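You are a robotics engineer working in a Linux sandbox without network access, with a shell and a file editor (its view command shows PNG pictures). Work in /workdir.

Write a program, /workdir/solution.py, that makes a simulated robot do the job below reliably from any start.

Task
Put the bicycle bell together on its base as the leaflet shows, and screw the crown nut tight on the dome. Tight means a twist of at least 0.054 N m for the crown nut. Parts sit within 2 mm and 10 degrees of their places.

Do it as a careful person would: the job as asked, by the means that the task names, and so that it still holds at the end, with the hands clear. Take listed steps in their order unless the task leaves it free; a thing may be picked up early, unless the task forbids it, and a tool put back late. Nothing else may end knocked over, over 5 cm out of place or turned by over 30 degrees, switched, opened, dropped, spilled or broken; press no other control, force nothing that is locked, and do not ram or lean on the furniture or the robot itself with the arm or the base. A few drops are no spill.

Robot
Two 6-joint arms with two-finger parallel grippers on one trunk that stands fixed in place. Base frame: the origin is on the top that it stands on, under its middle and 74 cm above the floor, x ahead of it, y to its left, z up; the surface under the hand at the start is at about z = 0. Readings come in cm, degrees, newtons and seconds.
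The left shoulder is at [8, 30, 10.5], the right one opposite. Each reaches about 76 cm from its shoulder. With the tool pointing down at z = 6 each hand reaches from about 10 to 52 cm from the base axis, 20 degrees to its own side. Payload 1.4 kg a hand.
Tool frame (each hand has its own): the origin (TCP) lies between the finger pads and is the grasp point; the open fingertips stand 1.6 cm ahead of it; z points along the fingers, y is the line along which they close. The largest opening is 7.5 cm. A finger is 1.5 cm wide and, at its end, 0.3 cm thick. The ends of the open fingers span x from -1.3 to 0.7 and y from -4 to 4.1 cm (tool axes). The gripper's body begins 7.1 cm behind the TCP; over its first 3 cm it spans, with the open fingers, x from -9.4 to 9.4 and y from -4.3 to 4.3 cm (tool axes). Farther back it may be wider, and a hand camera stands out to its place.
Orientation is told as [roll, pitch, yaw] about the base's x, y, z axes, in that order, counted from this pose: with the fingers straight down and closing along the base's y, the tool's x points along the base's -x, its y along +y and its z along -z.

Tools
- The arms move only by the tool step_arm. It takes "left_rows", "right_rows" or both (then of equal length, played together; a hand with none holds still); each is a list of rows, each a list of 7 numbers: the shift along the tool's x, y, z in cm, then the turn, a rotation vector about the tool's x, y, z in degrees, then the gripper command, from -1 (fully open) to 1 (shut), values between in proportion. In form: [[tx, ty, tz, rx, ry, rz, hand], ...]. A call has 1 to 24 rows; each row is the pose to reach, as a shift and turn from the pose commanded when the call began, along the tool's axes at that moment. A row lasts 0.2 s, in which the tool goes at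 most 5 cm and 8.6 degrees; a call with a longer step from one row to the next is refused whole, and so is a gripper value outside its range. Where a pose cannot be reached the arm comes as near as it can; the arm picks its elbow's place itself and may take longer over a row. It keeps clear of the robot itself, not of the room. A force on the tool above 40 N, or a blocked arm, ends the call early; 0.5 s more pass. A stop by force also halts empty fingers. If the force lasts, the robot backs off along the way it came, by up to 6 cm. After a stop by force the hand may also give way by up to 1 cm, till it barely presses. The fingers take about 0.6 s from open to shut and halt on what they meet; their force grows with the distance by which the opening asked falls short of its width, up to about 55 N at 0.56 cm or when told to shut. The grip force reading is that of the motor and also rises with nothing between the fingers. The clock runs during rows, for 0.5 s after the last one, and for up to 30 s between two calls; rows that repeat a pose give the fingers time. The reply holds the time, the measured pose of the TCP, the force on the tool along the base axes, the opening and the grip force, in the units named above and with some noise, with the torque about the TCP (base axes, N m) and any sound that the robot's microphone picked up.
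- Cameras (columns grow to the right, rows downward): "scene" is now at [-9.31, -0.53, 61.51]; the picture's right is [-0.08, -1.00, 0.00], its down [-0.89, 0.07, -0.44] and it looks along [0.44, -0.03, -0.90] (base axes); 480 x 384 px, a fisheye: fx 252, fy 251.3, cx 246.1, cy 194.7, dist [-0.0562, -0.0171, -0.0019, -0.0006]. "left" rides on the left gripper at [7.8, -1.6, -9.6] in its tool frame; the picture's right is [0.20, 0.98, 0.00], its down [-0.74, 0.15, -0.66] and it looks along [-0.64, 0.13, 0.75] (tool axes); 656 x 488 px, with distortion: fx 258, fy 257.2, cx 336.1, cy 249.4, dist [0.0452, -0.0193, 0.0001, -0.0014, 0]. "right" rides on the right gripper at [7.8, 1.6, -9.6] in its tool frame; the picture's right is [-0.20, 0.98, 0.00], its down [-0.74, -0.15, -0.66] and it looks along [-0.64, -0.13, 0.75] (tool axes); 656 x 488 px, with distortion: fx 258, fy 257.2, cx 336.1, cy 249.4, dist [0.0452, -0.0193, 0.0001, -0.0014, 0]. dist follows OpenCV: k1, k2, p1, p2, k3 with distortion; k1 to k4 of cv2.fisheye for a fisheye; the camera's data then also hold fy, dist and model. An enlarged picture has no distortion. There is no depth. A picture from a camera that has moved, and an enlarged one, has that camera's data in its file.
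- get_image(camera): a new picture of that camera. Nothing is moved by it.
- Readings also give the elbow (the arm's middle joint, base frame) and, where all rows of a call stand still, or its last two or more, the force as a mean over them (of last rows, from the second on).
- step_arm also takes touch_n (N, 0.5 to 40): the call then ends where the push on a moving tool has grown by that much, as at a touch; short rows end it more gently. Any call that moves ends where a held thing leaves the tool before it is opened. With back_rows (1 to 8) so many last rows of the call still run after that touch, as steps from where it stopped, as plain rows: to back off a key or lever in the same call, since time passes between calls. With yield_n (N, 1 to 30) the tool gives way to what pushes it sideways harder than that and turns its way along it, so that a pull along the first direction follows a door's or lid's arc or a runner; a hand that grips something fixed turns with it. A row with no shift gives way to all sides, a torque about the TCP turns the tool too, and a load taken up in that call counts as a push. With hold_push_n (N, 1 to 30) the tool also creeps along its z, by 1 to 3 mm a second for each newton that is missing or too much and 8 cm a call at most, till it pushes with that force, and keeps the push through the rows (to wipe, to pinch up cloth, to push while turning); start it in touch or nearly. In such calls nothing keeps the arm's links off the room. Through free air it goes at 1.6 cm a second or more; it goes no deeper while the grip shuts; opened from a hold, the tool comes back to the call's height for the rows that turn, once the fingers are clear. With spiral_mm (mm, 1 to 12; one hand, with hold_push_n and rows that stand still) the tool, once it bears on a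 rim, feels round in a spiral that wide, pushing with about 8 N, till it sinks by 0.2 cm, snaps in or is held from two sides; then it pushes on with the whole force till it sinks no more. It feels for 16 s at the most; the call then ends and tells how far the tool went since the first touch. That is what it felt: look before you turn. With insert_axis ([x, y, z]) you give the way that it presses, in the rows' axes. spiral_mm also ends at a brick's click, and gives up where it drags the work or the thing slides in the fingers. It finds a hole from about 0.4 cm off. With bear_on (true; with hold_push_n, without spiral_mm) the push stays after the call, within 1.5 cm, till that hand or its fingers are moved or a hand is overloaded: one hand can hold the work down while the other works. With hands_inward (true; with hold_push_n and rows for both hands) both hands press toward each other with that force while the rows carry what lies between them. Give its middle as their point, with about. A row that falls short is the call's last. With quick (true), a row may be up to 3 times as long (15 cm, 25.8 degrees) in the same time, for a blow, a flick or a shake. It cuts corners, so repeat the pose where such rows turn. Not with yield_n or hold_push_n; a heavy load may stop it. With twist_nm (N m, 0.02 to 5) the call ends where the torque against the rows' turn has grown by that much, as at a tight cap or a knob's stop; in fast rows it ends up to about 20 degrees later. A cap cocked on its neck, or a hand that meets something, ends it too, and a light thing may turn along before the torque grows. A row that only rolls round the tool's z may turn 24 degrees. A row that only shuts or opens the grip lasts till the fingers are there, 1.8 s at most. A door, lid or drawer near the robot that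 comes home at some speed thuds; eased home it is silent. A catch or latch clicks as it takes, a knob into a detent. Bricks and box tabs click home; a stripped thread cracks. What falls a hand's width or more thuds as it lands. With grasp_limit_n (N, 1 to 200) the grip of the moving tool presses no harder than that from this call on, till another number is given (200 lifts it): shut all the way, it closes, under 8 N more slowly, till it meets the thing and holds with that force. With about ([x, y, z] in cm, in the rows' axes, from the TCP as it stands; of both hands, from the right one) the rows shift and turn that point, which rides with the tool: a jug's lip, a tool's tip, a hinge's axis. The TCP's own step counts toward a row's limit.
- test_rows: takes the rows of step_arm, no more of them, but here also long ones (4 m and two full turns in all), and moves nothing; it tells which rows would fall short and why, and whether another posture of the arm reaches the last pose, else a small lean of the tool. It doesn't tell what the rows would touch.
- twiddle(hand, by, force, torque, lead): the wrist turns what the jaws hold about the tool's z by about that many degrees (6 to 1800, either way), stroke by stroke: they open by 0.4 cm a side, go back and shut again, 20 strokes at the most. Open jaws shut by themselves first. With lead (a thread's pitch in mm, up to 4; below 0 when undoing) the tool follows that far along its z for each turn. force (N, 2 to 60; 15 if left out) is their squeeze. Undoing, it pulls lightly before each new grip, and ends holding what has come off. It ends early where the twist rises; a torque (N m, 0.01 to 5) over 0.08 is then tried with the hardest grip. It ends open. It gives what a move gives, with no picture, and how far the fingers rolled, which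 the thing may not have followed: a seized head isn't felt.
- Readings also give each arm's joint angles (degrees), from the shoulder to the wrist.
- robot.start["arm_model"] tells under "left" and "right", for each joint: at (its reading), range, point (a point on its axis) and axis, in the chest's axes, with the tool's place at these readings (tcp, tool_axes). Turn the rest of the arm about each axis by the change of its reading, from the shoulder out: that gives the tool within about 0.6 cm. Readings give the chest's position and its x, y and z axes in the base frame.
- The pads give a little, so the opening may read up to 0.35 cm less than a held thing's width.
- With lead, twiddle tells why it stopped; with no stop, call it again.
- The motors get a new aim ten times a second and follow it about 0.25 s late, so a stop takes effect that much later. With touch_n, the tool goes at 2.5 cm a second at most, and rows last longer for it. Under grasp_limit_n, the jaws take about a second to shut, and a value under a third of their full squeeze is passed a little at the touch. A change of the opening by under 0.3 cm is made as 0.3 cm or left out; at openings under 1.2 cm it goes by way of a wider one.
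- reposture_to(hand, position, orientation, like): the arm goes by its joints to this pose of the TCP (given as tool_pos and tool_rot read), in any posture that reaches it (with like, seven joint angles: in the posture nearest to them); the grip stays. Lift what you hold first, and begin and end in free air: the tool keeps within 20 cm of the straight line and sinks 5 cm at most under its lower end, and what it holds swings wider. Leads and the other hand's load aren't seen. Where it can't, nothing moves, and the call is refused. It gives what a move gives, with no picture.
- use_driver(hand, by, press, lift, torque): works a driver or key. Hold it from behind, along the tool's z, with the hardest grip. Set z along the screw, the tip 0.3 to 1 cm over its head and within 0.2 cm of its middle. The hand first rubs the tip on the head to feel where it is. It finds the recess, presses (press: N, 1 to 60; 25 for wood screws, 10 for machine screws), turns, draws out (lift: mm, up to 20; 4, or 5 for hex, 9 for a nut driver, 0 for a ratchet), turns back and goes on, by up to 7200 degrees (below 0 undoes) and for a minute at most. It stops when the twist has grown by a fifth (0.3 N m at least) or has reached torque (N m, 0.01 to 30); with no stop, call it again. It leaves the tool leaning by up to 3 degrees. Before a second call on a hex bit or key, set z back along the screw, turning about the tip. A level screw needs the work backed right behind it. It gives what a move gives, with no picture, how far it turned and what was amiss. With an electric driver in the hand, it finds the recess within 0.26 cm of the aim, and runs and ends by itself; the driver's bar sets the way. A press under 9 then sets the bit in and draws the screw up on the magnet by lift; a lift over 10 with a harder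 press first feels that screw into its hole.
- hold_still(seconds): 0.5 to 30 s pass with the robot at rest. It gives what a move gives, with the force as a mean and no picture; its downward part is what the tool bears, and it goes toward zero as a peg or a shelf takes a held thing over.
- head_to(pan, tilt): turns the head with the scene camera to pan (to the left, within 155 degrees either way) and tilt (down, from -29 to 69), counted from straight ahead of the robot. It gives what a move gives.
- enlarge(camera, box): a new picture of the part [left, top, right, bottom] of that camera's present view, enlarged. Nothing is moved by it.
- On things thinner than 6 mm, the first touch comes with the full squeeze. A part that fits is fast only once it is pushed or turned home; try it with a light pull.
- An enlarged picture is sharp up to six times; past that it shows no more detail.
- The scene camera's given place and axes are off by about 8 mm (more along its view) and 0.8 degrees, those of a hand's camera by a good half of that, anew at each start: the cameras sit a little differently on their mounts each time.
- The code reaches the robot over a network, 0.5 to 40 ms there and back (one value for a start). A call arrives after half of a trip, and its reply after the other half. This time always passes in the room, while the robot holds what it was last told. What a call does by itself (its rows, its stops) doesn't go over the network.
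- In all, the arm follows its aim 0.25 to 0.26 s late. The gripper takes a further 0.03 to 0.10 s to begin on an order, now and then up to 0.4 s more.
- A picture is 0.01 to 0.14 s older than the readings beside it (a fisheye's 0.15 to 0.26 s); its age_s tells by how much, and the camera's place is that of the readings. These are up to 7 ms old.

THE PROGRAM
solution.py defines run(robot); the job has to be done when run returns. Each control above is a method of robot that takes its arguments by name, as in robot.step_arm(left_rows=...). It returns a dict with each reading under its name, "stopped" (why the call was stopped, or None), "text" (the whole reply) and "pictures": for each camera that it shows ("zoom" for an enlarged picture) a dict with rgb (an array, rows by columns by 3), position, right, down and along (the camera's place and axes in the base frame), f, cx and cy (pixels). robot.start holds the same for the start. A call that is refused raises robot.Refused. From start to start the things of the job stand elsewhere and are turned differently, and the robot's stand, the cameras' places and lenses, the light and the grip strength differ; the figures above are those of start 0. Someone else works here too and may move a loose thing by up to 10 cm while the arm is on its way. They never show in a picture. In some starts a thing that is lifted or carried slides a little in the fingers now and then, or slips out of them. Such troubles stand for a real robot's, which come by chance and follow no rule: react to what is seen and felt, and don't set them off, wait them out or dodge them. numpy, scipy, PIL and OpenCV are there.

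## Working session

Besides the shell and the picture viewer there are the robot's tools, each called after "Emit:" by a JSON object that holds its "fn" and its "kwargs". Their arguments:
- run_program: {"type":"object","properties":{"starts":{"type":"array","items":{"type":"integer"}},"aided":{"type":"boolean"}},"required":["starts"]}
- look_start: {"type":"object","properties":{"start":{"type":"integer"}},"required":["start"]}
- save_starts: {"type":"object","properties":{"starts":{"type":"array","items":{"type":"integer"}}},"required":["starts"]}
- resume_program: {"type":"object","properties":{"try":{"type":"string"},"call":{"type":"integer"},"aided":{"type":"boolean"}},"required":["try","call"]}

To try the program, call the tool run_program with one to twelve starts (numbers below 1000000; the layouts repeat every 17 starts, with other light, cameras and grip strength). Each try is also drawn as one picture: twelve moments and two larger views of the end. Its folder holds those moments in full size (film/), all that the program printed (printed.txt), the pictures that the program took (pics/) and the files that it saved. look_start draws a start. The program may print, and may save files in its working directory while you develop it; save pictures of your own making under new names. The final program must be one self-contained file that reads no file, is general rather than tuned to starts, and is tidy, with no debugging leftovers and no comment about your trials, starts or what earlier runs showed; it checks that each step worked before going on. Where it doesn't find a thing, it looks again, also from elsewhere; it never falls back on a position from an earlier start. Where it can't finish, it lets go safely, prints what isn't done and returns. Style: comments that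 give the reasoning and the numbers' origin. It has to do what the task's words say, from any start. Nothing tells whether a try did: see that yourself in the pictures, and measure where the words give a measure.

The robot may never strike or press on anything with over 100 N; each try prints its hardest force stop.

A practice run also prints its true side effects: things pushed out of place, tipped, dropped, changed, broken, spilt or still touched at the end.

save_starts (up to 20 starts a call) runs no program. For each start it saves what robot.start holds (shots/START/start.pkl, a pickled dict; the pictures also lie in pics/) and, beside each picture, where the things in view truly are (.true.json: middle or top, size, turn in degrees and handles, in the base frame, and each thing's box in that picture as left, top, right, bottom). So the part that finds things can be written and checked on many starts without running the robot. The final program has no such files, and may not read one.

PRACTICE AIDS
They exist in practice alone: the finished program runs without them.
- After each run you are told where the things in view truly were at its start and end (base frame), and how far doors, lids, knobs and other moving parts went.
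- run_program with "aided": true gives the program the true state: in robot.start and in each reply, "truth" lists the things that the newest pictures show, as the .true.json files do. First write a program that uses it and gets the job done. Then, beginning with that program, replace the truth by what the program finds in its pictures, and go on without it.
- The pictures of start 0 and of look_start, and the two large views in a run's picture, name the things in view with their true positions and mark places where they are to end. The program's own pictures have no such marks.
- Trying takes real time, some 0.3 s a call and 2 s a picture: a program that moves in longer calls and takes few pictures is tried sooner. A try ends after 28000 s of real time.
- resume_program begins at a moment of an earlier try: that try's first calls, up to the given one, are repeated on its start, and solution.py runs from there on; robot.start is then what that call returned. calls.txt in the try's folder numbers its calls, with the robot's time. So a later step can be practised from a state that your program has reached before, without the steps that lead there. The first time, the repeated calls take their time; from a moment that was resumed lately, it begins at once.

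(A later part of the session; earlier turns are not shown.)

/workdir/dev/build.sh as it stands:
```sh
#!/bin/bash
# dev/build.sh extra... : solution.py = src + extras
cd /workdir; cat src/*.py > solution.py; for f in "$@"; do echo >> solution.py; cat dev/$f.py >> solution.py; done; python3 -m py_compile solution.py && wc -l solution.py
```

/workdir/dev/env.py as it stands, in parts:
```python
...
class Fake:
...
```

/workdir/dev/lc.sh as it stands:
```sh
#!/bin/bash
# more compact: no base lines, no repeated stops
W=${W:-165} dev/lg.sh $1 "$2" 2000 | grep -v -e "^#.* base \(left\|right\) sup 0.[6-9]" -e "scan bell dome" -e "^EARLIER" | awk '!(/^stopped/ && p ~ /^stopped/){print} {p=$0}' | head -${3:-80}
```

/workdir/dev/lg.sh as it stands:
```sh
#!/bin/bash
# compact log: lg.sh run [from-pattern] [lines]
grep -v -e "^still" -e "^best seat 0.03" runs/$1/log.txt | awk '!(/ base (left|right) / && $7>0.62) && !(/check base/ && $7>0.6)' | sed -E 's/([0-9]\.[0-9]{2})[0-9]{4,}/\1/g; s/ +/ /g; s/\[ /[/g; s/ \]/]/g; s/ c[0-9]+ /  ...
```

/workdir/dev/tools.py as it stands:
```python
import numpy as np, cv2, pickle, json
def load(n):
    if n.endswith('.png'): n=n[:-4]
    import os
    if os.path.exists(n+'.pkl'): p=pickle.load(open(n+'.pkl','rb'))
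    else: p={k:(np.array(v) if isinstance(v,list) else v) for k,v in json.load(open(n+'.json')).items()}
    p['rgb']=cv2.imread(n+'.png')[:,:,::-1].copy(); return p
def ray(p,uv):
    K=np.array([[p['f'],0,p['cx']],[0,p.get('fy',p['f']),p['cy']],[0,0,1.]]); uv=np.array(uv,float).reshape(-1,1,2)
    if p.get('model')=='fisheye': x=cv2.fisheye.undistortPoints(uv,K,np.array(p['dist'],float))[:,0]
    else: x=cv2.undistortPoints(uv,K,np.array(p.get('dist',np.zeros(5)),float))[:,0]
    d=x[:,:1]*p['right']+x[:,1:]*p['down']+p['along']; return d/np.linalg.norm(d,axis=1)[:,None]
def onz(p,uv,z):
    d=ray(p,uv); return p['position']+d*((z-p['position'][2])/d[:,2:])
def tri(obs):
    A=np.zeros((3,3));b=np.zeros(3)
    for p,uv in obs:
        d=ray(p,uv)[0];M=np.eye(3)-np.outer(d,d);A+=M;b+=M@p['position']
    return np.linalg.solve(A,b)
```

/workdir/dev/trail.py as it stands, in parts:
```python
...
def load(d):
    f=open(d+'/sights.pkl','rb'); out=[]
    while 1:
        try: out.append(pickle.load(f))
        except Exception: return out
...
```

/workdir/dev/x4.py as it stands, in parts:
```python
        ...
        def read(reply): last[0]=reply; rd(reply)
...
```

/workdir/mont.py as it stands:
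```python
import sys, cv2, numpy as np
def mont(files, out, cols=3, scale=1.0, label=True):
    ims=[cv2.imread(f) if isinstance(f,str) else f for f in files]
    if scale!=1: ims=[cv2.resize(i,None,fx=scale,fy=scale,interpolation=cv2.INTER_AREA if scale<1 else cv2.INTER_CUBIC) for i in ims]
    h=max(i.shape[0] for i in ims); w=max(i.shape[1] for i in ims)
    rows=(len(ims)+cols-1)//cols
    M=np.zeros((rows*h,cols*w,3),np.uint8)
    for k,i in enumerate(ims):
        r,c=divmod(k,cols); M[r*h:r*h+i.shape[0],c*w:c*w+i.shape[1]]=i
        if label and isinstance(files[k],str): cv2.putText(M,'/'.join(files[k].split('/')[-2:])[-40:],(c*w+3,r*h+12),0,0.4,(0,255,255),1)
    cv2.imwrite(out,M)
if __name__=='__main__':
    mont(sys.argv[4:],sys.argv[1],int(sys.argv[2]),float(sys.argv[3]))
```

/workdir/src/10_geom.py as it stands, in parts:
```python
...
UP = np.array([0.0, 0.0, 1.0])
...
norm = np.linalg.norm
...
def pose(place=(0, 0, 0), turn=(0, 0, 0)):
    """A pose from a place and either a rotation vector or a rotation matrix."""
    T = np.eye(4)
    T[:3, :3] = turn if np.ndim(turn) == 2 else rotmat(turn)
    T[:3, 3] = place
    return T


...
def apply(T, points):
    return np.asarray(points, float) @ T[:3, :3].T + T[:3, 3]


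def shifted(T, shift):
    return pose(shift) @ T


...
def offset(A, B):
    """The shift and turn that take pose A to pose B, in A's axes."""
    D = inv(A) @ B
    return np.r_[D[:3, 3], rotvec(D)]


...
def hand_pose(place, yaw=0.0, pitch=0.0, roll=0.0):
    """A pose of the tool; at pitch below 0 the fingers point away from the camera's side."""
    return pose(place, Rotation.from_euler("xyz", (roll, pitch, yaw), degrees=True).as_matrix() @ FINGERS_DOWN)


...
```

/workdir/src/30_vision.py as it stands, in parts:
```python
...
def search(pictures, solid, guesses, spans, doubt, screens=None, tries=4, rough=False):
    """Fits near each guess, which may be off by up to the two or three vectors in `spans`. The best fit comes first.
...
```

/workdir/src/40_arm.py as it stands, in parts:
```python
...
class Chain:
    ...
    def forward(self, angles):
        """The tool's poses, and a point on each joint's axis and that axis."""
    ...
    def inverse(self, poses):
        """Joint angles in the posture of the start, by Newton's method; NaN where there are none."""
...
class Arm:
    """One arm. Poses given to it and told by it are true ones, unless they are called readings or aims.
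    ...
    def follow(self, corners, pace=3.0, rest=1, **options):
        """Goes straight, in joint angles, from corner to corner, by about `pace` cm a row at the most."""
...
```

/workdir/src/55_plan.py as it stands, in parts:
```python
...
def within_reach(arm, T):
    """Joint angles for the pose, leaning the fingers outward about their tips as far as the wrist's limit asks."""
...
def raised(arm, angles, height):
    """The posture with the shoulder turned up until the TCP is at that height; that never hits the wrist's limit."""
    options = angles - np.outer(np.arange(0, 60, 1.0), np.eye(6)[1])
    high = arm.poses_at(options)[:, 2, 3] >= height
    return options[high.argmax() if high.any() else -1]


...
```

```bash
cd /workdir && dev/lc.sh 020_start122 "PLAN lever spring" 45 | grep -v "^ at"; echo ....; dev/lc.sh 020_start119 "FINAL thumb" 14;  dev/lc.sh 020_start119 "inspect keeper" 8; echo ....; dev/lc.sh 020_start126 "inspect rotor" 30
```

```text
PLAN lever spring left 1.7 [37.27 0.79 0.92] t0 [11. 0. -68.] [11. -0. -171.] [0. 0.02 0.18]
#62 t152 part lever spring sup 0.06 n 339 [0.56 -1.35 0. 0. 0. -8.35]
TROUBLE lever spring the lever spring isn't where it was seen
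#65 t159 scan lever spring 0.48 sup 0.66 n 95 [-9.78 -10.13 -6.75 87.41 -87.87 -55.12]
#67 t170 inspect lever spring 0.46 t94 sup 0.68 n 339 [0.14 0.08 -0.58 74.19 -70.66 -69.91]
TROUBLE lever spring no hand can take the lever spring as it lies
#70 t178 scan lever spring 0.48 sup 0.66 n 94 [-9.79 -9.82 -6.74 86.54 -88.31 -54.67]
#71 t191 inspect lever spring 0.02 t133 sup 0.53 n 342 [-0.63 -0.08 0.89 100.25 99.18 43.16]
#72 t213 inspect lever spring 0.00 t0 sup 0.00 n 0 [8.74 82.29 7.17 0. 0. -0.27]
#74 t227 inspect lever spring 0.14 t134 sup 0.66 n 339 [1.3 -0.06 -0.31 100.53 -100.58 -42.36]
#76 t231 inspect lever spring 0.01 t0 sup 0.39 n 370 [-2.9 0.53 0.93 0. -0. -0.89]
#78 t242 inspect lever spring 0.03 t0 sup 0.48 n 324 [-2.37 -0.58 0.12 0. 0. 0.34]
#80 t246 inspect lever spring 0.96 t0 sup 0.79 n 360 [-0.62 -3.97 0.04 -0.01 0. 100.9]
#82 t251 inspect lever spring 0.95 t0 sup 0.79 n 360 [0. -0.07 0.14 -0. -0. 101.01]
PLAN lever spring left 1.48 [34.97 -3.77 0.93] t0 [-6. 0. -79.] [-6. 0. 9.] [0.6 -0.02 0.12]
TROUBLE lever spring the left hand has no free way
#86 t264 inspect lever spring 1.00 t0 sup 0.83 n 338 [0.02 0. 0.15 0.02 -0.03 100.98]
PLAN lever spring left 1.49 [34.94 -3.88 0.92] t0 [-6. 0. -79.] [-6. 0. 9.] [0.6 -0.02 0.12]
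TROUBLE lever spring the left hand has no free way
#90 t283 inspect lever spring 0.90 t0 sup 0.78 n 346 [0.01 0.1 0.18 0.03 -0.01 100.96]
PLAN lever spring left 1.49 [35.01 -3.85 0.92] t0 [-6. 0. -79.] [-6. 0. 9.] [0.6 -0.02 0.12]
#91 t286 part lever spring sup 0.82 n 342 [-0.19 -0.17 0.09 0.01 0.01 -0.1]
#92 t288 part lever spring sup 0.75 n 337 [0.01 -0. 0.1 0.01 0. -0.08]
#93 t296 part lever spring sup 0.76 n 337 [-0.06 0.01 -0.01 0.01 -0. 0.04]
grasped 0.58 0.58 [-0.14 -0.09 0.01 -0.2 0.19 -0.]
#96 t309 watch lever spring sup 0.75 n 430 [-0.19 -0.07 0.05 -1.04 0.04 -0.9]
#99 t312 watch lever spring sup 0.78 n 431 [0.02 0.01 0. 0.1 0.05 0.02]
#102 t317 watch lever spring sup 0.79 n 436 [0.03 0.01 -0.05 -0.83 0.15 0.27]
#105 t319 watch lever spring sup 0.78 n 416 [0.07 0.04 0.04 0.59 0.25 0.52]
#108 t320 watch lever spring sup 0.77 n 390 [-0.01 0.01 -0. -0.08 0.17 -0.01]
#111 t324 watch lever spring sup 0.81 n 477 [-0.02 -0.07 0.01 -0.32 0.05 0.27]
FINAL lever spring [-0.02 -0.07 0.01 -0.32 0.05 0.27] 0.80
#112 t324 watch thumb lever sup 0.76 n 443 [0. -0.01 0. -0.04 0.01 -0.16]
#116 t339 inspect double gear 1.69 t0 sup 0.85 n 297 [-0.09 -0.17 -0.16 -0.07 0.13 6.61]
PLAN double gear right 3.26 [27.62 10.71 1.51] t0 [0. -0. 159.] [0. 0. 97.] [0. 0. 0.25]
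#117 t353 part double gear sup 0.87 n 299 [-0.03 0.09 -0.13 -0.02 0.08 0.01]
#118 t356 part double gear sup 0.83 n 291 [0.15 0.05 0.03 -0.04 0.12 0.08]
#119 t358 part double gear sup 0.84 n 294 [0.07 0.01 -0.03 -0.05 0.11 0.13]
#120 t365 part double gear sup 0.82 n 297 [-0.05 0.06 -0.03 -0.03 0.11 0.09]
#121 t371 part double gear sup 0.85 n 286 [-0.03 -0.02 0.04 -0.03 0.11 0.08]
....
FINAL thumb lever [0.02 0. -0. 0. 0.15 -0.02] 0.78
#60 t159 inspect lever spring 1.00 t0 sup 0.81 n 370 [0.05 0.03 0.14 0. 0.02 143.95]
PLAN lever spring right 1.19 [32.19 -10.97 0.91] t0 [6. 5. -36.] [6. 5. 9.] [0.59 0.01 0.18]
TROUBLE lever spring the right hand has no free way
#63 t176 inspect lever spring 0.86 t0 sup 0.77 n 332 [-0.04 -0.06 0.12 0.02 -0.04 143.8]
PLAN lever spring right 1.18 [32.17 -11.1 0.94] t0 [6. 5. -36.] [6. 5. 9.] [0.59 0.01 0.18]
#64 t187 part lever spring sup 0.81 n 349 [-0.15 0.05 0.1 -0.01 0.02 0.21]
#65 t189 part lever spring sup 0.74 n 347 [0.07 -0.05 0.05 -0. 0.02 -0.06]
#66 t196 part lever spring sup 0.76 n 343 [-0. -0. 0. -0. 0.02 -0.01]
grasped 0.53 0.58 [-0.03 0.01 -0.07 -0.07 -0.33 -0.17]
#69 t206 watch lever spring sup 0.72 n 503 [0.03 -0.02 -0.01 1.9 2.91 -0.13]
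 at [0.11 -0.27 -3.75] 3.65 in hand [-0.1 0.02 0.08 2.15 3.2 -0.11] lag [-0.15 0.27 0.25] [-0.7 0. 0.2] 0.53
#72 t208 watch lever spring sup 0.76 n 473 [-0.01 0.11 -0.02 1.79 -0.07 0.12]
 at [-0.04 -0.14 -1.95] 1.79 in hand [0. 0. -0.01 1.81 0.02 0.07] lag [-0.19 0.25 0.27] [1.8 1.7 0.4] 0.53
#126 t340 inspect keeper link 1.23 t0 sup 0.95 n 375 [0. 0.02 0.09 -0.02 0.01 0.28]
PLAN keeper link right 2.2 [32.69 6.74 1.74] t0 [-0. 0. 0.] [0. 0. -40.] [0.9 0. -0.04]
TROUBLE keeper link the right hand has no free way
#129 t353 inspect keeper link 1.28 t0 sup 0.98 n 375 [-0.04 0.07 0.07 0.05 0.01 0.32]
PLAN keeper link right 2.2 [32.67 6.84 1.74] t0 [0. 0. 0.] [0. 0. -40.] [0.9 0. -0.04]
#130 t359 part keeper link sup 0.84 n 375 [-0.15 -0.07 0.05 -0.01 0.01 0.1]
#131 t363 part keeper link sup 0.84 n 375 [0.09 -0.04 0.08 -0.01 0.01 -0.09]
#132 t369 part keeper link sup 0.94 n 375 [-0.07 0.01 0. -0.03 0.02 -0.04]
....
#156 t344 inspect rotor arm 0.00 t0 sup 0.00 n 0 [14.95 -8.19 7.18 0. 0. 0.53]
#158 t370 inspect rotor arm -0.03 t33 sup 0.38 n 201 [0.03 0.56 -0.04 -32.7 15.28 82.34]
#160 t381 inspect rotor arm 0.06 t90 sup 0.46 n 242 [-0.33 -1.09 0.57 -86.93 27.48 -27.48]
#162 t387 inspect rotor arm 0.19 t120 sup 0.56 n 114 [-2.37 -0.02 2.33 -101.24 -94.66 73.26]
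#164 t391 inspect rotor arm 0.59 t163 sup 0.81 n 176 [-3.16 4.28 2.48 -117.95 -120.06 20.73]
#166 t395 inspect rotor arm 0.30 t31 sup 0.54 n 271 [-0.76 0.7 0.76 -4.84 34.23 92.34]
#168 t408 inspect rotor arm 0.16 t121 sup 0.49 n 255 [-0.32 0.21 0.48 -84.49 -96.01 46.28]
#170 t422 inspect rotor arm 0.09 t127 sup 0.52 n 148 [-0.49 -1.07 2.29 -0.02 160.88 -80.7]
#173 t445 inspect rotor arm 0.10 t153 sup 0.54 n 288 [1.59 -0.07 1.5 150.4 41.21 19.03]
#179 t546 inspect rotor arm 0.00 t0 sup 0.00 n 0 [46.57 36.71 7.19 0. 0. 0.53]
TROUBLE rotor arm the rotor arm isn't to be found
#181 t559 scan rotor arm -0.03 sup 0.26 n 128 [9.08 30.05 -5.78 -99.81 97.85 -41.83]
#183 t586 inspect rotor arm 0.07 t0 sup 0.40 n 316 [0.05 0.03 -0.6 0. -0. 140.25]
#185 t592 inspect rotor arm 0.00 t0 sup 0.00 n 0 [0. 0. -0.5 0. 0. 0.53]
#187 t596 inspect rotor arm 0.09 t123 sup 0.47 n 121 [-2.36 0.07 2.42 -94.96 -94.34 55.52]
#189 t602 inspect rotor arm 0.46 t180 sup 0.98 n 49 [-3.53 0.49 1.74 127.75 -126.8 0.]
#191 t614 inspect rotor arm 0.40 t33 sup 0.80 n 68 [-0.44 0.7 -0.26 13.65 33.77 -86.34]
#193 t620 inspect rotor arm 0.30 t162 sup 1.00 n 13 [2.86 -3.49 1.39 169.25 -1.51 22.49]
#195 t634 inspect rotor arm 0.13 t127 sup 0.59 n 34 [-3.28 0.74 1.18 -35.26 -146.77 73.67]
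#201 t742 base right sup 0.10 n 88 [-0.14 -0.51 0.02 -0.68 -0.3 0.06]
#202 t742 inspect rotor arm -0.03 t33 sup 0.35 n 363 [1.08 1.11 0.38 7.74 34.22 -68.44]
TROUBLE rotor arm the rotor arm isn't to be found
```

```bash
cd /workdir && cat dev/g2.py; cat dev/fake.py | head -150; python3 - <<'E'
import pickle,numpy as np
s=pickle.load(open('/workdir/shots/0/start.pkl','rb'))
m=s['arm_model']['left']
for k,v in m.items(): print(k,np.round(v,2).tolist())
print(s['text'][:3000] if 'text' in s else s.keys())
E
```

```text
exec(open('/workdir/dev/env.py').read())
L=[]
def note(*w):
    if len(w)>2 and isinstance(w[2],Fit): L.append(f'{w[0]} {w[1] if isinstance(w[1],str) else round(w[1],2)} {w[2].support:.2f}')
for d in SURVEY:
    pics,TR,W=survey(d); J=Workplace(Fake(int(d.split('start')[1])%17)); J.head.camera=pics[1].camera; t=time.time(); L.clear()
    J.head.overview=lambda:Picture(pics[1].data,J.head.camera)
    def look(p,s):
        q=pics[2] if norm(np.array(p[:2])-W[:2,3])<8 else pics[1]
        return Picture(q.data,J.head.camera)
    J.head.look=look
    try: J.find_kit()
    except Trouble as e: print(d[-3:],e,L); continue
    T=TR['bell leaflet']; LT=level(*T['centre'][:2],0,T['yaw']+90)@level(-9.65,0,0)
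    print(d[-3:],round(time.time()-t,1),L,offset(W,J.bell)[[0,1,5]],offset(J.bell,J.room.board)[[0,1,5]],offset(inv(W)@LT,inv(J.bell)@J.leaflet).round(1))
    J.set_bell=lambda T:print('MOVED',offset(J.bell,T)); L.clear(); J.check_base(); print('   ',L)
# a crude stand-in for the simulator, to shake out logic and planning faults
exec(open('/workdir/dev/env.py').read())
def render(items,cam,f,c,size,rng):
    w,h=size; V=inv(cam); zb=np.full(w*h,0.,np.float32); ids=np.full(w*h,-1); tri=np.concatenate([t for t,_ in items]); col=np.concatenate([np.broadcast_to(k,(len(t),3)) for t,k in items])
    n=unit(np.cross(tri[:,1]-tri[:,0],tri[:,2]-tri[:,0])); col=col*(.55+.5*np.clip(n@unit(np.array([-.4,.3,.85])),-.3,1))[:,None]
    t=apply(V,tri); keep=((np.cross(t[:,1],t[:,2])*t[:,0]).sum(1)<-1e-9)&(t[...,2].min(1)>1); t,col=t[keep],col[keep]
    p=(t[...,:2]/t[...,2:]*f+c); lo=np.maximum(np.ceil(p.min(1)),0).astype(int); hi=np.minimum(np.floor(p.max(1)),(w-1,h-1)).astype(int); ok=(hi>=lo).all(1); t,col,p,lo,hi=[a[ok] for a in(t,col,p,lo,hi)]
    # scanlines
    rows=hi[:,1]-lo[:,1]+1; k=np.repeat(np.arange(len(t)),rows); y=lo[k,1]+np.arange(len(k))-np.repeat(np.cumsum(rows)-rows,rows)
    a=p[k]; b=np.roll(a,-1,1); dy=b[...,1]-a[...,1]; s=(y[:,None]-a[...,1])/np.where(np.abs(dy)<1e-9,1e-9,dy); x=a[...,0]+s*(b[...,0]-a[...,0]); v=(s>=0)&(s<=1)
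    x0=np.maximum(np.ceil(np.where(v,x,1e9).min(1)),0); x1=np.minimum(np.floor(np.where(v,x,-1e9).max(1)),w-1); m=x1>=x0; k,y,x0,x1=k[m],y[m],x0[m].astype(int),x1[m].astype(int)
    cnt=x1-x0+1; j=np.repeat(np.arange(len(k)),cnt); X=x0[j]+np.arange(len(j))-np.repeat(np.cumsum(cnt)-cnt,cnt); K=k[j]; Y=y[j]
    N=np.cross(t[:,1]-t[:,0],t[:,2]-t[:,0]); N/=(N*t[:,0]).sum(1)[:,None]; iz=(N[K,0]*(X-c[0])/f+N[K,1]*(Y-c[1])/f+N[K,2]).astype(np.float32); I=Y*w+X
    np.maximum.at(zb,I,iz); m=iz>=zb[I]; ids[I[m]]=K[m]
    im=np.r_[col,[[105,80,62]]][ids].reshape(h,w,3).astype(np.float32)
    return np.clip(cv2.GaussianBlur(im,(0,0),.9)+rng.normal(0,2,(h,w,1)),0,255).astype(np.uint8)
COL=[(190,45,35),(35,33,30),(235,225,200),(60,90,170),(62,64,68),(215,170,50),(215,170,50),(175,185,200),(200,150,40)]
def marks(solid):
    e=solid.ends[(solid.normals[:,0]==solid.normals[:,1]).all(1)]; nz=solid.normals[(solid.normals[:,0]==solid.normals[:,1]).all(1)][:,0,2]; out=[]
    for k in range(0,len(e),24):
        r=e[k:k+24]+UP*nz[k]*.004; t=np.concatenate([np.broadcast_to(r[:,0].mean(0),(24,1,3)),r],1); out.append(t if nz[k]>0 else t[:,::-1])
    return np.concatenate(out) if out else np.zeros((0,3,3))
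class Sim:
    class Refused(Exception): pass
    def __init__(s,st,seed=0,slips=(),backlash=0.,moves=()):
        s.start=pickle.load(open(f'/workdir/shots/{st}/start.pkl','rb')); s.rng=np.random.default_rng(seed); s.parts=kit(); s.calls=0; s.slips=dict(slips); s.moves=dict(moves); s.backlash=backlash
        TR={}
        for d in SURVEY:
            if int(d.split('start')[1])%17==st: TR.update(pickle.load(open(d+'/survey.pkl','rb'))[1])
        for c in('scene','left','right'):
            for x in json.load(open(f'/workdir/shots/{st}/pics/000_{c}.true.json'))['things']: TR.setdefault(x['name'],x)
        b=TR['bell base']['centre']; s.W=level(b[0],b[1],7.2); s.room=Room(); s.room.board=s.room.bell=s.W; L=TR['bell leaflet']; s.L=level(*L['centre'][:2],0,L['yaw']+90)@level(-9.65,0,0)
        s.T=true_poses(TR,s.W)
        for k,p in enumerate(s.parts):
            if s.T[k] is None: s.T[k]=s.W@level(7,1,-6.3,30); print('made up',p.name)
            if k in(1,4,7,8):
                if k==8 and st==13: s.T[k]=swung(s.T[k],apply(s.T[k],p.middle),(90,0,0))
                s.T[k]=s.fall(p,s.T[k])
        s.A={}; s.held={}; s.marks=[marks(p.solid) for p in s.parts]; s.seated=set(); s.roll=0; s.worst={}
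        for side in('left','right'):
            a=Arm(s,side); a.state=s.rng.normal(0,1,24)*a.SPREAD*.6*np.r_[np.ones(6),np.zeros(18)]; a.link=a.angles.copy(); a.mount=a.mount@pose(s.rng.normal(0,.2,3),s.rng.normal(0,.3,3)); s.A[side]=a
        s.herr=pose(s.rng.normal(0,.5,3),s.rng.normal(0,.45,3)); s.head=s.start['pictures']['scene']; s.log=print
        s.static={'base':apply(s.W,BASE.dots(.15)),'leaflet':apply(s.L,LEAFLET.dots(1.)),'mast':MAST.dots(1.)}
    def fall(s,p,T):
        c=apply(T,p.middle); T=swung(T,c,lean_of(p,T)); cm=apply(T,p.dots.mean(0))
        turns=np.array([(*t,0) for l in range(1,37,2) for t in circle(l,n=36)]+[(0,0,0)]); d=(apply(T,p.dots[::2])-cm)@Rotation.from_rotvec(-turns,degrees=True).as_matrix()
        hs=(s.room.bearer(d+cm)-d[...,2]).max(1); k=hs.argmin(); return shifted(swung(T,cm,turns[k]),UP*(hs[k]-cm[2]))
    def tool(s,side): a=s.A[side]; return a.poses_at(a.link)[0]
    def reply(s,stopped=None,text=''):
        r=dict(stopped=stopped,text=text); s.calls+=1
        for side,a in s.A.items():
            r[side+'_tool_pos']=a.reading[:3,3].round(2); r[side+'_tool_rot']=Rotation.from_matrix(a.reading[:3,:3]@FINGERS_DOWN).as_euler('xyz',degrees=True).round(1)
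            r[side+'_gripper_width']=a.width; r[side+'_ft_force']=np.zeros(3); r[side+'_ft_torque']=np.array([0,0,.15 if s.held.get(side,(0,))[0]==8 and 8 in s.seated else .02])
        for k in [k for k,(n,d) in s.moves.items() if s.calls>=n]:
            s.T[k]=s.fall(s.parts[k],shifted(s.T[k],s.moves.pop(k)[1])); s.log('SIM moved',k)
        return r
    def seat(s,k):
        J=type('J',(),dict(parts=s.parts,bell=s.W,places=dict(zip(s.parts,s.T))))(); return Job.seat_of(J,s.parts[k])
    def step_arm(s,left_rows=None,right_rows=None,**o):
        side='left' if left_rows else 'right'; rows=np.array(left_rows or right_rows); a=s.A[side]; base=a.aim; prev=base; assert len(rows)<=24
        for r in rows:
            T=base@pose(r[:3],r[3:6]); d=offset(prev,T); prev=T
            if norm(d[:3])>5 or norm(d[3:])>8.6: raise s.Refused(f'step too long {d}')
        text=''
        for r in rows:
            T=base@pose(r[:3],r[3:6]); ang=a.chain.inverse(T)[0]
            if a.chain.leeway(ang)<0: text='out of reach'; s.log('SIM out of reach',ang); break
            a.aim=T; a.angles=ang+s.rng.normal(0,.02,6); a.reading=a.chain.forward(a.angles)[0][0]; gap=np.r_[s.backlash,0,0,0,0,0]/2; a.link=np.clip(a.link,a.angles-gap,a.angles+gap)
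            tool=s.tool(side); want=(1-r[6])*3.75
            if side in s.held:
                k,H=s.held[side]
                if not(k==8 and s.engaged8()): s.T[k]=tool@H
                if want>a.width+.1: del s.held[side]; s.release(k)
                elif k in s.slips and s.T[k][2,3]>6 and s.slips[k]:
                    how=s.slips[k].pop(0); p=s.parts[k]; del s.held[side]; a.width=0.; a.aim=a.reading
                    while True:
                        spot=apply(s.W,(s.rng.uniform(-14,8),s.rng.uniform(-20,20),-6))
                        if norm(spot-s.W[:3,3]+UP*6)>8 and all(norm(spot[:2]-X[:2,3])>5 for X in s.T): break
                    s.T[k]=s.fall(p,shifted(p.lying(p.rests[how%len(p.rests)],[s.rng.uniform(0,360)])[0],spot)) if how>=0 else s.W@level(0,0,.62)@level(.3,1.2,0,40)
                    s.log('SIM slip',p.name,s.T[k][:3,3],tilt_of(s.T[k])); return s.reply('slipped','the thing left the hand')
            if side not in s.held:
                if want<a.width:
                    for k,p in enumerate(s.parts):
                        d=apply(inv(tool)@s.T[k],p.dots); m=(d[:,2]<TIP)&(d[:,0]<FRONT)&(d[:,0]>np.interp(d[:,2],FINGER[:,0],FINGER[:,1]))&(np.abs(d[:,1])<a.width/2+.05)&(d[:,2]>-3)
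                        if m.sum()>2 and want<np.ptp(d[m,1]) and (k==8 or 8 not in s.seated) and (k==8 or not s.engaged8()):
                            y=(d[m,1].max()+d[m,1].min())/2; H=shifted(inv(tool)@s.T[k],(0,-y,0)); s.held[side]=(k,H); want=np.ptp(d[m,1])-.08
                            if k!=8: s.seated.discard(k)
                            break
                a.width=want
            things=dict(s.static,**{p.name:apply(T,p.dots[::2]) for k,(p,T) in enumerate(zip(s.parts,s.T)) if s.held.get(side,(-1,))[0]!=k}); o_=s.A['left' if side=='right' else 'right']
            things['other']=apply(s.tool(o_.side),BODYDOTS)
            for n,d in things.items():
                d=d[norm(d-tool[:3,3],axis=1)<23]; g=hand_gap(apply(inv(tool),d),a.width,a.width).min(initial=9)
                if g<-.08 and g<s.worst.get((side,n,s.calls//8),0): s.worst[side,n,s.calls//8]=g
            g=s.room.headroom(tool[None],a.width)[0]
            if g<-.05: s.worst[side,'floor',s.calls//8]=g
        return s.reply(None,text)
    def engaged8(s): d=offset(s.seat(8),s.T[8]); return norm(d[:2])<.15 and d[2]<.45
    def release(s,k):
        p=s.parts[k]; S=p.like(min([s.seat(j) for j in ((5,6) if k in(5,6) else (k,))],key=lambda X:norm(X[:3,3]-s.T[k][:3,3])),s.T[k]); m=apply(S,p.holes)-apply(s.T[k],p.holes)
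        if k==8 and s.engaged8(): return
        if norm(m[:,:2],axis=1).max()<.12 and -m[:,2].min()<p.rise: s.T[k]=S@level(0,0,0,yaw_of(inv(S)@s.T[k])*(len(p.holes)==1)); s.seated.add(k); s.log('SIM seated',p.name,m.round(2).tolist(),'call',s.calls)
        else:
            h=apply(s.T[k],p.dots)[:,2].min(); t=tilt_of(s.T[k]); s.T[k]=s.fall(p,s.T[k] if norm(m[0,:2])>6 else shifted(s.T[k],(-9,0,0))); s.log('SIM released',p.name,f'from {h-apply(s.T[k],p.dots)[:,2].min():.1f} tilt {t:.0f} -> {tilt_of(s.T[k]):.0f}')
    def twiddle(s,hand,by,**o):
        a=s.A[hand]; s.held.pop(hand,None); d=offset(s.seat(8),s.T[8]); z=max(0,d[2]-.14); s.T[8]=shifted(s.seat(8),UP*z); a.width=2.2; a.aim=a.reading
        if z==0: s.seated.add(8)
        return s.reply('twist' if z==0 else None,'fingers rolled: 720')
    def hold_still(s,seconds): return s.reply()
    def head_to(s,pan,tilt):
        R=rotmat((0,0,pan))@rotmat((0,tilt,0))@np.array([[0,0,1],[-1,0,0],[0,-1,0.]]); s.head=dict(s.head,position=np.array([-8.5,0,61.8]),right=R[:,0],down=R[:,1],along=R[:,2]); return s.reply()
    def get_image(s,camera): return dict(s.reply(),pictures={camera:s.head})
    def enlarge(s,camera,box):
        L=s.head if camera=='scene' else s.start['pictures'][camera]; cam=camera_pose(L)@s.herr if camera=='scene' else s.tool(camera)@s.A[camera].mount
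        K=np.array([[L['f'],0,L['cx']],[0,L['fy'],L['cy']],[0,0,1.]]); l,t,r,b=box; pts=np.array([[[l,(t+b)/2],[r,(t+b)/2],[(l+r)/2,t],[(l+r)/2,b]]],float)
        u=(cv2.fisheye.undistortPoints if camera=='scene' else cv2.undistortPoints)(pts,K,L['dist']).reshape(-1,2); size=(480,480) if camera=='scene' else (656,489)
        f=size[0]/(u[1,0]-u[0,0]); c=np.array(size)/2-f*np.array([u[:2,0].mean(),u[2:,1].mean()])
        bt=BASE.triangles; plinth=(bt[...,2].max(1)<-.5)&((bt[...,2].max(1)<-3.5)|((np.abs(np.abs(bt[...,1])-3.6).max(1)<.61)))
        items=[(apply(s.W,bt[plinth]),(55,80,115)),(apply(s.W,bt[~plinth]),(200,205,210)),(apply(s.W,BOARD.triangles[:24]),(190,150,103)),(apply(s.W,BOARD.triangles[24:]),(130,95,60)),(apply(s.L,LEAFLET.triangles),(240,220,190))]
        for p,T,k,m in zip(s.parts,s.T,COL,s.marks): items+=[(apply(T,p.solid.triangles),k),(apply(T,m),(15,12,10) if k[0]>70 else (120,120,120))]
        for side,a in s.A.items():
            items.append((apply(s.tool(side),fingers(a.width).triangles),(48,45,45)))
            if camera!=side: items.append((a.solid(a.link).triangles[len(fingers(1).triangles):],(60,58,58)))
        return dict(s.reply(),pictures={'zoom':dict(rgb=render(items,cam,f,c,size,s.rng),f=f,cx=c[0],cy=c[1])})
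BODYDOTS=(block(BODY_LOW,BODY_HIGH)+fingers(7.5)).dots(1.5)
if __name__=='__main__':
    import ast; st=int(sys.argv[1]); kw=ast.literal_eval(sys.argv[2]) if len(sys.argv)>2 else {}
    d=f'/workdir/fk/{st}{kw.pop("tag","")}'; os.system(f'rm -rf {d}; mkdir -p {d}'); os.chdir(d); exec(open('/workdir/dev/x3.py').read())
    S=Sim(st,**kw); S.log=lambda *a:(log(*a),print(*a) if 'seated' not in a[0] else 0); t0=time.time(); run(S)
    print(st,'seated',sorted(S.seated),'calls',S.calls,'time',round(time.time()-t0),'touch',[(k,round(float(v),2)) for k,v in S.worst.items()])
at [0.23, 24.89, 0.0, 72.68, 82.32, 89.79, 0.28]
range [[-148.0, 173.0], [-88.0, 118.0], [0.0, 0.0], [2.0, 175.0], [-88.0, 88.0], [2.0, 178.0], [-118.0, 118.0]]
point [[6.0, 30.0, -4.09], [8.0, 29.99, 0.0], [8.0, 29.99, 0.0], [19.11, 29.95, 23.95], [44.19, 29.85, 26.67], [48.15, 29.83, 19.28], [44.21, 29.84, 15.74]]
axis [[0.0, 0.0, -1.0], [0.0, 1.0, 0.0], [0.0, 0.0, 0.0], [0.0, 1.0, 0.0], [0.0, 1.0, 0.0], [1.0, -0.0, 0.0], [-0.0, 0.0, 1.0]]Traceback (most recent call last):
  File "<stdin>", line 4, in <module>
    return _wrapfunc(a, 'round', decimals=decimals, out=out)
    return _wrapit(obj, method, *args, **kwds)
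    result = getattr(arr, method)(*args, **kwds)
numpy._core._exceptions._UFuncOutputCastingError: Cannot cast ufunc 'multiply' output from dtype('float64') to dtype('bool') with casting rule 'same_kind'
```

```bash
cd /workdir && cat > dev/x6.py <<'E'
import pickle
def run(robot):
    rng=np.random.default_rng(1); out=[]; L,R=Arm(robot,'left'),Arm(robot,'right'); shown=0
    def test(arm,poses):
        rows=[[*map(float,offset(arm.aim,T)),-1.0] for T in poses]
        try: return robot.test_rows(**{arm.side+'_rows':rows})
        except robot.Refused as e: return {'text':'REFUSED '+str(e)}
    def line(A,B,n):
        w=offset(A,B); return [A@pose(w[:3]*k/n,w[3:]*k/n) for k in range(1,n+1)]
    R.follow([raised(R,R.angles,22),within_reach(R,hand_pose((26,-30,20)))])
    for p,yaw,pitch in (((30,10,20),-60,-15),((25,5,16),0,0),((38,12,20),-90,-20),((22,8,20),20,-10)):
        q=within_reach(L,hand_pose(p,yaw,pitch)); L.follow([raised(L,L.angles,22),q])
        for k in range(45):
            B=hand_pose(L.reading[:3,3]+rng.uniform((-10,-4,-14),(10,4,4)),rng.uniform(-70,120),rng.uniform(-25,15),rng.uniform(-10,10))
            A=shifted(B,(0,-23,0)); P=[A]+line(A,B,23)
            r=test(R,P); out.append(('other',L.angles.copy(),np.array(P),r['text']))
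            if shown<3: print(list(r.keys()),r['text']); shown+=1
    L.follow([raised(L,L.angles,22),within_reach(L,hand_pose((26,36,16)))])
    for k in range(140):
        c=np.array([(0,0,0),(8,-30,0)][k%2]); b=rng.uniform(-80,20) if k%2==0 else rng.uniform(-70,110)
        d=np.array([np.cos(np.radians(b)),np.sin(np.radians(b)),0]); B=hand_pose(c+3*d+UP*rng.uniform(2,14),rng.uniform(-70,120),rng.uniform(-20,20),rng.uniform(-10,10))
        A=shifted(B,23*d); P=[A]+line(A,B,23)
        r=test(R,P); out.append(('body',L.angles.copy(),np.array(P),r['text']))
    pickle.dump(out,open('sc.pkl','wb'))
E
dev/build.sh x6; python3 - <<'E'
import pickle,numpy as np
np.set_printoptions(precision=2,suppress=True,linewidth=220)
for st in (133,130,121):
    D=pickle.load(open(f'/workdir/runs/022_start{st}/fr.pkl','rb'))
    for d in D:
        if d[5]==0: print(st,d[0],d[1],d[2]-d[3])
E
```

```text
2161 solution.py
133 left (33, 20, 6) [ 0.06  0.56 -0.44  0.04  0.17  0.17]
133 left (22, 8, 12) [ 0.28  0.22 -0.13  0.13 -0.07  0.3 ]
133 left (40, 12, 5) [-0.09 -0.14  0.24 -0.33 -0.   -0.  ]
133 right (33, -5, 14) [-0.13 -0.47  0.21  0.19 -0.09 -0.13]
133 right (20, -20, 5) [-0.23 -0.1   0.06 -0.09 -0.42 -0.34]
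130 left (33, 20, 6) [-0.26  0.23 -0.21 -0.15 -0.08 -0.27]
130 left (22, 8, 12) [ 0.2   0.02  0.13 -0.28  0.02  0.09]
130 left (40, 12, 5) [-0.19 -0.1   0.46 -0.33 -0.16 -0.38]
130 right (33, -5, 14) [-0.07  0.31 -0.66  0.35 -0.   -0.07]
130 right (20, -20, 5) [-0.02  0.14 -0.34  0.26 -0.28 -0.02]
121 left (33, 20, 6) [-0.09  0.59 -0.41 -0.09 -0.04 -0.08]
121 left (22, 8, 12) [-0.35  0.27 -0.09  0.01 -0.24 -0.14]
121 left (40, 12, 5) [-0.35  0.44 -0.6   0.32 -0.11 -0.25]
121 right (33, -5, 14) [-0.08  0.05  0.04 -0.1  -0.01 -0.18]
121 right (20, -20, 5) [-0.22  0.03  0.12 -0.19 -0.46 -0.23]
```

Emit:
{"fn": "run_program", "kwargs": {"starts": [133]}}

```text
start 133: the program ran to its end; ended at 29 s after 326 calls; force stops 0; side effects: none; picture: runs/023_start133/film.png
truly, at the start (base frame, cm): thumb lever middle [38.7, 21.5, 2.2], turned -90.0 degrees; lever spring middle [37.0, -10.4, 0.3], turned 68.0 degrees; double gear middle [32.0, 21.5, 1.8], turned -90.0 degrees; rotor arm middle [18.9, 3.2, 1.0], turned 62.0 degrees; bell dome middle [41.5, 8.6, 2.0], turned -95.0 degrees; bell base middle [33.0, 8.0, 5.6], turned -90.0 degrees; bell board middle [33.0, 8.0, 1.0], turned -90.0 degrees; bell leaflet middle [59.1, 3.9, 13.3], turned -82.0 degrees
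truly, at the end (base frame, cm): thumb lever middle [38.7, 21.5, 2.2], turned -90.0 degrees; lever spring middle [37.0, -10.4, 0.3], turned 68.0 degrees; double gear middle [32.0, 21.5, 1.8], turned -90.0 degrees; rotor arm middle [18.9, 3.2, 1.0], turned 62.0 degrees; striker ring middle [26.8, -5.5, 1.9], turned -90.0 degrees; bell dome middle [41.5, 8.6, 2.0], turned -95.0 degrees; crown nut middle [32.5, -6.2, 1.4], turned -134.0 degrees; bell base middle [33.0, 8.0, 5.6], turned -90.0 degrees; bell board middle [33.0, 8.0, 1.0], turned -90.0 degrees
['stopped', 'text', 'right hand would fall short', 'pictures'] right hand would fall short: row 5, 6, 7, 8, 9, 10, 11, 12, 13, 14, 15, 16, 17, 18, 19, 20, 21, 22, 23, 24 (row 5: the arm would meet the other arm; short by 0.4 cm and 0.0 degrees; no clear posture reaches the last pose from here)
['stopped', 'text', 'right hand would fall short', 'pictures'] right hand would fall short: row 13, 14, 15, 16, 17, 18, 19, 20, 21, 22, 23, 24 (row 13: joint 4 at its end (1 is at the shoulder); short by 1.1 cm and 0.0 degrees; no clear posture reaches the last pose from here; it does with the tool turned by [27.0, 13.0, 0.0] degrees about the base axes)
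['stopped', 'text', 'right hand would fall short', 'pictures'] right hand would fall short: row 5, 6, 7, 8, 9, 10, 11, 12, 13, 14, 15, 16, 17, 18, 19, 20, 21, 22, 23, 24 (row 5: the arm would meet the other arm; short by 1.3 cm and 0.0 degrees; no clear posture reaches the last pose from here)
```

```bash
cd /workdir && cat > dev/f3.py <<'E'
exec(open('/workdir/dev/env.py').read())
import re,collections
np.set_printoptions(precision=1,suppress=True,linewidth=220)
D=pickle.load(open('/workdir/runs/023_start133/sc.pkl','rb')); F=Fake(133%17); L,R=Arm(F,'left'),Arm(F,'right')
print(collections.Counter((d[0],re.sub(r'[0-9.]+','',(re.findall(r'\(row \d+: ([^;]*)',d[3])+[d[3][:60]])[0])) for d in D))
def segs(arm,ang):
    T,P,_=arm.chain.forward(ang); T,P=T[0],P[0]
    return dict(base=(P[0],P[1]),upper=(P[1],P[2]),fore=(P[2],P[3]),w1=(P[3],P[4]),w2=(P[4],P[5]),hand=(P[5],apply(T,(0,0,-7))),fing=(apply(T,(0,0,-7)),apply(T,(0,0,0))),rail=(apply(T,(-7,0,-8.6)),apply(T,(7,0,-8.6))))
def sd(a,b):
    A,B=np.linspace(*a,25),np.linspace(*b,25); return norm(A[:,None]-B,axis=2).min()
S=[]
for kind,la,P,text in D:
    m=re.search(r'\(row (\d+): ([^;]*); short by ([0-9.]+)',text)
    if not m or 'meet' not in m[2] or int(m[1])<2: continue
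    k=int(m[1])-1; T=P[k]@pose(offset(P[k],P[k-1])[:3]*min(1,float(m[3]))); q=R.chain.inverse(T)[0]
    S.append((kind,m[2],la,q,T))
pickle.dump(S,open('/workdir/dev/sc_b.pkl','wb'))
for kind,why,la,q,T in S[:200]:
    a=segs(R,q)
    if 'other' in why:
        b=segs(L,la); d=sorted((sd(a[i],b[j]),i,j) for i in a for j in b); print('O',[(round(x,1),i,j) for x,i,j in d[:4]])
E
python3 dev/f3.py | sed 's/np.float64//g' | head -70
```

```text
Counter({('body', "the arm would meet the robot's body"): 113, ('other', 'the arm would meet the other arm'): 104, ('other', 'joint  at its end ( is at the shoulder)'): 73, ('body', 'joint  at its end ( is at the shoulder)'): 24, ('other', "the arm would meet the robot's body"): 2, ('body', 'every row is in reach'): 2, ('other', 'joint ,  at its end ( is at the shoulder)'): 1, ('body', 'joint ,  at its end ( is at the shoulder)'): 1})
O [((9.4), 'w1', 'rail'), ((9.4), 'w2', 'rail'), ((11.4), 'rail', 'fing'), ((12.8), 'fore', 'rail')]
O [((11.8), 'w1', 'rail'), ((11.8), 'w2', 'rail'), ((14.8), 'w1', 'hand'), ((14.8), 'w2', 'hand')]
O [((8.3), 'w1', 'w2'), ((8.3), 'w2', 'w2'), ((8.4), 'w1', 'w1'), ((8.4), 'w2', 'w1')]
O [((7.9), 'rail', 'fing'), ((8.9), 'rail', 'rail'), ((9.4), 'hand', 'rail'), ((9.5), 'w2', 'rail')]
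O [((10.7), 'w1', 'rail'), ((10.7), 'w2', 'rail'), ((11.7), 'w1', 'hand'), ((11.7), 'w2', 'hand')]
O [((8.3), 'rail', 'rail'), ((8.8), 'w1', 'w2'), ((8.8), 'w2', 'w2'), ((9.1), 'w1', 'w1')]
O [((4.9), 'rail', 'fing'), ((5.1), 'rail', 'rail'), ((5.5), 'rail', 'hand'), ((8.3), 'hand', 'rail')]
O [((6.2), 'rail', 'fing'), ((10.0), 'w1', 'rail'), ((10.7), 'w2', 'rail'), ((11.0), 'fore', 'rail')]
O [((12.8), 'w1', 'rail'), ((12.8), 'w2', 'rail'), ((15.5), 'w1', 'hand'), ((15.5), 'w2', 'hand')]
O [((8.0), 'w1', 'rail'), ((8.3), 'w2', 'rail'), ((10.1), 'fore', 'rail'), ((12.2), 'w1', 'fing')]
O [((9.2), 'w1', 'rail'), ((9.2), 'w2', 'rail'), ((13.0), 'rail', 'fing'), ((13.3), 'w1', 'hand')]
O [((10.8), 'hand', 'rail'), ((10.8), 'w2', 'rail'), ((11.1), 'w1', 'rail'), ((11.2), 'rail', 'fing')]
O [((11.7), 'w1', 'rail'), ((11.7), 'w2', 'rail'), ((14.6), 'rail', 'fing'), ((15.5), 'w1', 'hand')]
O [((8.8), 'w2', 'rail'), ((8.9), 'w1', 'rail'), ((9.6), 'hand', 'rail'), ((10.3), 'rail', 'rail')]
O [((8.3), 'fore', 'rail'), ((8.3), 'w1', 'rail'), ((12.3), 'w1', 'fing'), ((12.3), 'w2', 'fing')]
O [((7.3), 'rail', 'fing'), ((7.5), 'w1', 'rail'), ((7.6), 'w2', 'rail'), ((9.6), 'hand', 'rail')]
O [((10.2), 'w1', 'rail'), ((10.2), 'w2', 'rail'), ((12.7), 'fore', 'rail'), ((12.8), 'w1', 'fing')]
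O [((10.4), 'w1', 'rail'), ((10.4), 'w2', 'rail'), ((11.6), 'w1', 'hand'), ((11.6), 'w1', 'w2')]
O [((7.3), 'rail', 'rail'), ((7.8), 'rail', 'hand'), ((8.2), 'rail', 'fing'), ((9.1), 'rail', 'w2')]
O [((13.4), 'w1', 'rail'), ((13.4), 'w2', 'rail'), ((14.2), 'rail', 'fing'), ((15.6), 'w1', 'hand')]
O [((13.3), 'w1', 'rail'), ((13.3), 'w2', 'rail'), ((16.0), 'rail', 'fing'), ((16.6), 'w1', 'hand')]
O [((13.2), 'w1', 'rail'), ((13.2), 'w2', 'rail'), ((14.4), 'rail', 'fing'), ((15.1), 'w1', 'fing')]
O [((12.4), 'w1', 'rail'), ((12.4), 'w2', 'rail'), ((16.0), 'w1', 'hand'), ((16.0), 'w2', 'hand')]
O [((9.3), 'w1', 'hand'), ((9.3), 'w2', 'hand'), ((9.3), 'w1', 'w2'), ((9.3), 'w2', 'w2')]
O [((8.0), 'w1', 'rail'), ((8.8), 'fore', 'rail'), ((9.3), 'w2', 'rail'), ((11.8), 'rail', 'fing')]
O [((9.6), 'w1', 'rail'), ((9.6), 'w2', 'rail'), ((11.8), 'rail', 'rail'), ((12.9), 'rail', 'fing')]
O [((7.9), 'rail', 'fing'), ((11.3), 'fore', 'w1'), ((11.3), 'fore', 'w2'), ((11.3), 'w1', 'w1')]
O [((11.5), 'w1', 'rail'), ((11.5), 'fore', 'w1'), ((11.5), 'fore', 'w2'), ((11.5), 'w1', 'w1')]
O [((10.0), 'rail', 'fing'), ((12.8), 'w1', 'rail'), ((12.8), 'w2', 'rail'), ((12.8), 'w1', 'fing')]
O [((7.3), 'rail', 'fing'), ((8.4), 'rail', 'hand'), ((8.9), 'rail', 'rail'), ((9.0), 'w1', 'hand')]
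O [((8.7), 'w1', 'hand'), ((8.7), 'w2', 'hand'), ((8.7), 'w1', 'w2'), ((8.7), 'w2', 'w2')]
O [((11.2), 'w1', 'w2'), ((11.2), 'w1', 'w1'), ((11.4), 'w2', 'w2'), ((11.5), 'w1', 'rail')]
O [((12.1), 'rail', 'rail'), ((12.3), 'w1', 'fing'), ((12.3), 'w2', 'fing'), ((12.6), 'w1', 'hand')]
O [((8.1), 'rail', 'rail'), ((8.7), 'fing', 'rail'), ((8.7), 'hand', 'rail'), ((9.5), 'fing', 'fing')]
O [((9.3), 'rail', 'w2'), ((9.4), 'rail', 'w1'), ((9.9), 'w1', 'w1'), ((9.9), 'w1', 'w2')]
O [((8.3), 'w1', 'rail'), ((8.3), 'w2', 'rail'), ((8.6), 'w1', 'hand'), ((8.6), 'w2', 'hand')]
O [((7.5), 'w1', 'rail'), ((7.5), 'w2', 'rail'), ((9.6), 'w1', 'fing'), ((9.6), 'w1', 'hand')]
O [((7.8), 'w1', 'rail'), ((7.8), 'w2', 'rail'), ((9.4), 'w1', 'fing'), ((9.4), 'w1', 'hand')]
O [((8.2), 'rail', 'fing'), ((8.3), 'w1', 'rail'), ((8.3), 'w2', 'rail'), ((8.9), 'rail', 'hand')]
O [((6.2), 'rail', 'fing'), ((6.3), 'rail', 'hand'), ((6.4), 'rail', 'rail'), ((6.8), 'w2', 'rail')]
O [((8.5), 'w1', 'rail'), ((8.5), 'w2', 'rail'), ((9.8), 'rail', 'fing'), ((10.6), 'rail', 'hand')]
O [((9.6), 'w1', 'rail'), ((9.6), 'w2', 'rail'), ((9.6), 'rail', 'fing'), ((9.6), 'w1', 'hand')]
O [((6.8), 'rail', 'fing'), ((9.2), 'rail', 'hand'), ((10.3), 'rail', 'rail'), ((10.9), 'fore', 'w1')]
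O [((11.5), 'w1', 'w1'), ((11.5), 'w1', 'w2'), ((11.5), 'w2', 'w1'), ((11.5), 'w2', 'w2')]
O [((11.8), 'w1', 'w1'), ((11.8), 'w1', 'w2'), ((11.8), 'w2', 'w1'), ((11.8), 'w2', 'w2')]
O [((8.3), 'w1', 'rail'), ((8.3), 'w2', 'rail'), ((8.9), 'w1', 'hand'), ((8.9), 'w2', 'hand')]
O [((11.6), 'w1', 'rail'), ((11.6), 'w2', 'rail'), ((11.7), 'w1', 'fing'), ((11.7), 'w2', 'fing')]
O [((11.4), 'w1', 'rail'), ((11.4), 'w2', 'rail'), ((11.5), 'w1', 'w2'), ((11.5), 'w1', 'hand')]
O [((10.6), 'w1', 'rail'), ((10.6), 'w2', 'rail'), ((11.4), 'rail', 'fing'), ((11.8), 'w1', 'fing')]
O [((8.5), 'rail', 'fing'), ((11.9), 'w1', 'rail'), ((12.2), 'fore', 'w1'), ((12.2), 'fore', 'w2')]
O [((8.8), 'w1', 'w1'), ((8.8), 'w1', 'w2'), ((8.8), 'w2', 'w1'), ((8.8), 'w2', 'w2')]
O [((5.8), 'rail', 'fing'), ((9.8), 'w1', 'w1'), ((9.8), 'w1', 'w2'), ((10.1), 'fore', 'w1')]
O [((10.8), 'w1', 'rail'), ((10.8), 'w2', 'rail'), ((10.9), 'rail', 'rail'), ((13.1), 'hand', 'rail')]
O [((7.5), 'rail', 'fing'), ((10.6), 'rail', 'hand'), ((11.3), 'w1', 'w1'), ((11.3), 'w1', 'w2')]
O [((11.3), 'w1', 'w1'), ((11.3), 'w1', 'w2'), ((11.3), 'w2', 'w1'), ((11.3), 'w2', 'w2')]
O [((10.7), 'w1', 'w1'), ((10.7), 'w1', 'w2'), ((11.1), 'fore', 'w1'), ((11.1), 'fore', 'w2')]
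O [((8.3), 'w1', 'rail'), ((8.3), 'w2', 'rail'), ((8.5), 'w1', 'hand'), ((8.5), 'w2', 'hand')]
O [((12.3), 'w1', 'rail'), ((12.3), 'w2', 'rail'), ((12.5), 'w1', 'hand'), ((12.5), 'w2', 'hand')]
O [((10.0), 'w1', 'rail'), ((10.0), 'w2', 'rail'), ((13.4), 'rail', 'fing'), ((13.6), 'rail', 'rail')]
O [((12.4), 'w1', 'rail'), ((12.4), 'w2', 'rail'), ((14.6), 'w1', 'fing'), ((14.6), 'w2', 'fing')]
O [((8.7), 'w1', 'rail'), ((9.0), 'fore', 'rail'), ((10.7), 'w2', 'rail'), ((11.3), 'w2', 'fing')]
O [((6.7), 'w2', 'rail'), ((6.7), 'w1', 'rail'), ((8.0), 'hand', 'rail'), ((9.1), 'rail', 'rail')]
O [((8.5), 'w1', 'rail'), ((8.5), 'w2', 'rail'), ((11.5), 'fore', 'rail'), ((12.1), 'rail', 'fing')]
O [((8.3), 'w1', 'rail'), ((8.3), 'w2', 'rail'), ((12.3), 'hand', 'rail'), ((12.8), 'rail', 'fing')]
O [((10.5), 'w1', 'rail'), ((10.5), 'w2', 'rail'), ((14.9), 'w1', 'hand'), ((14.9), 'w2', 'hand')]
O [((9.9), 'w1', 'rail'), ((10.4), 'w2', 'rail'), ((11.2), 'fore', 'rail'), ((11.4), 'w1', 'fing')]
O [((8.5), 'rail', 'fing'), ((9.4), 'w1', 'rail'), ((9.6), 'w2', 'rail'), ((10.2), 'fing', 'fing')]
O [((5.7), 'rail', 'rail'), ((8.1), 'rail', 'hand'), ((8.4), 'w2', 'rail'), ((8.5), 'rail', 'w2')]
O [((6.0), 'rail', 'fing'), ((8.4), 'hand', 'fing'), ((8.4), 'fing', 'fing'), ((8.8), 'w1', 'rail')]
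```

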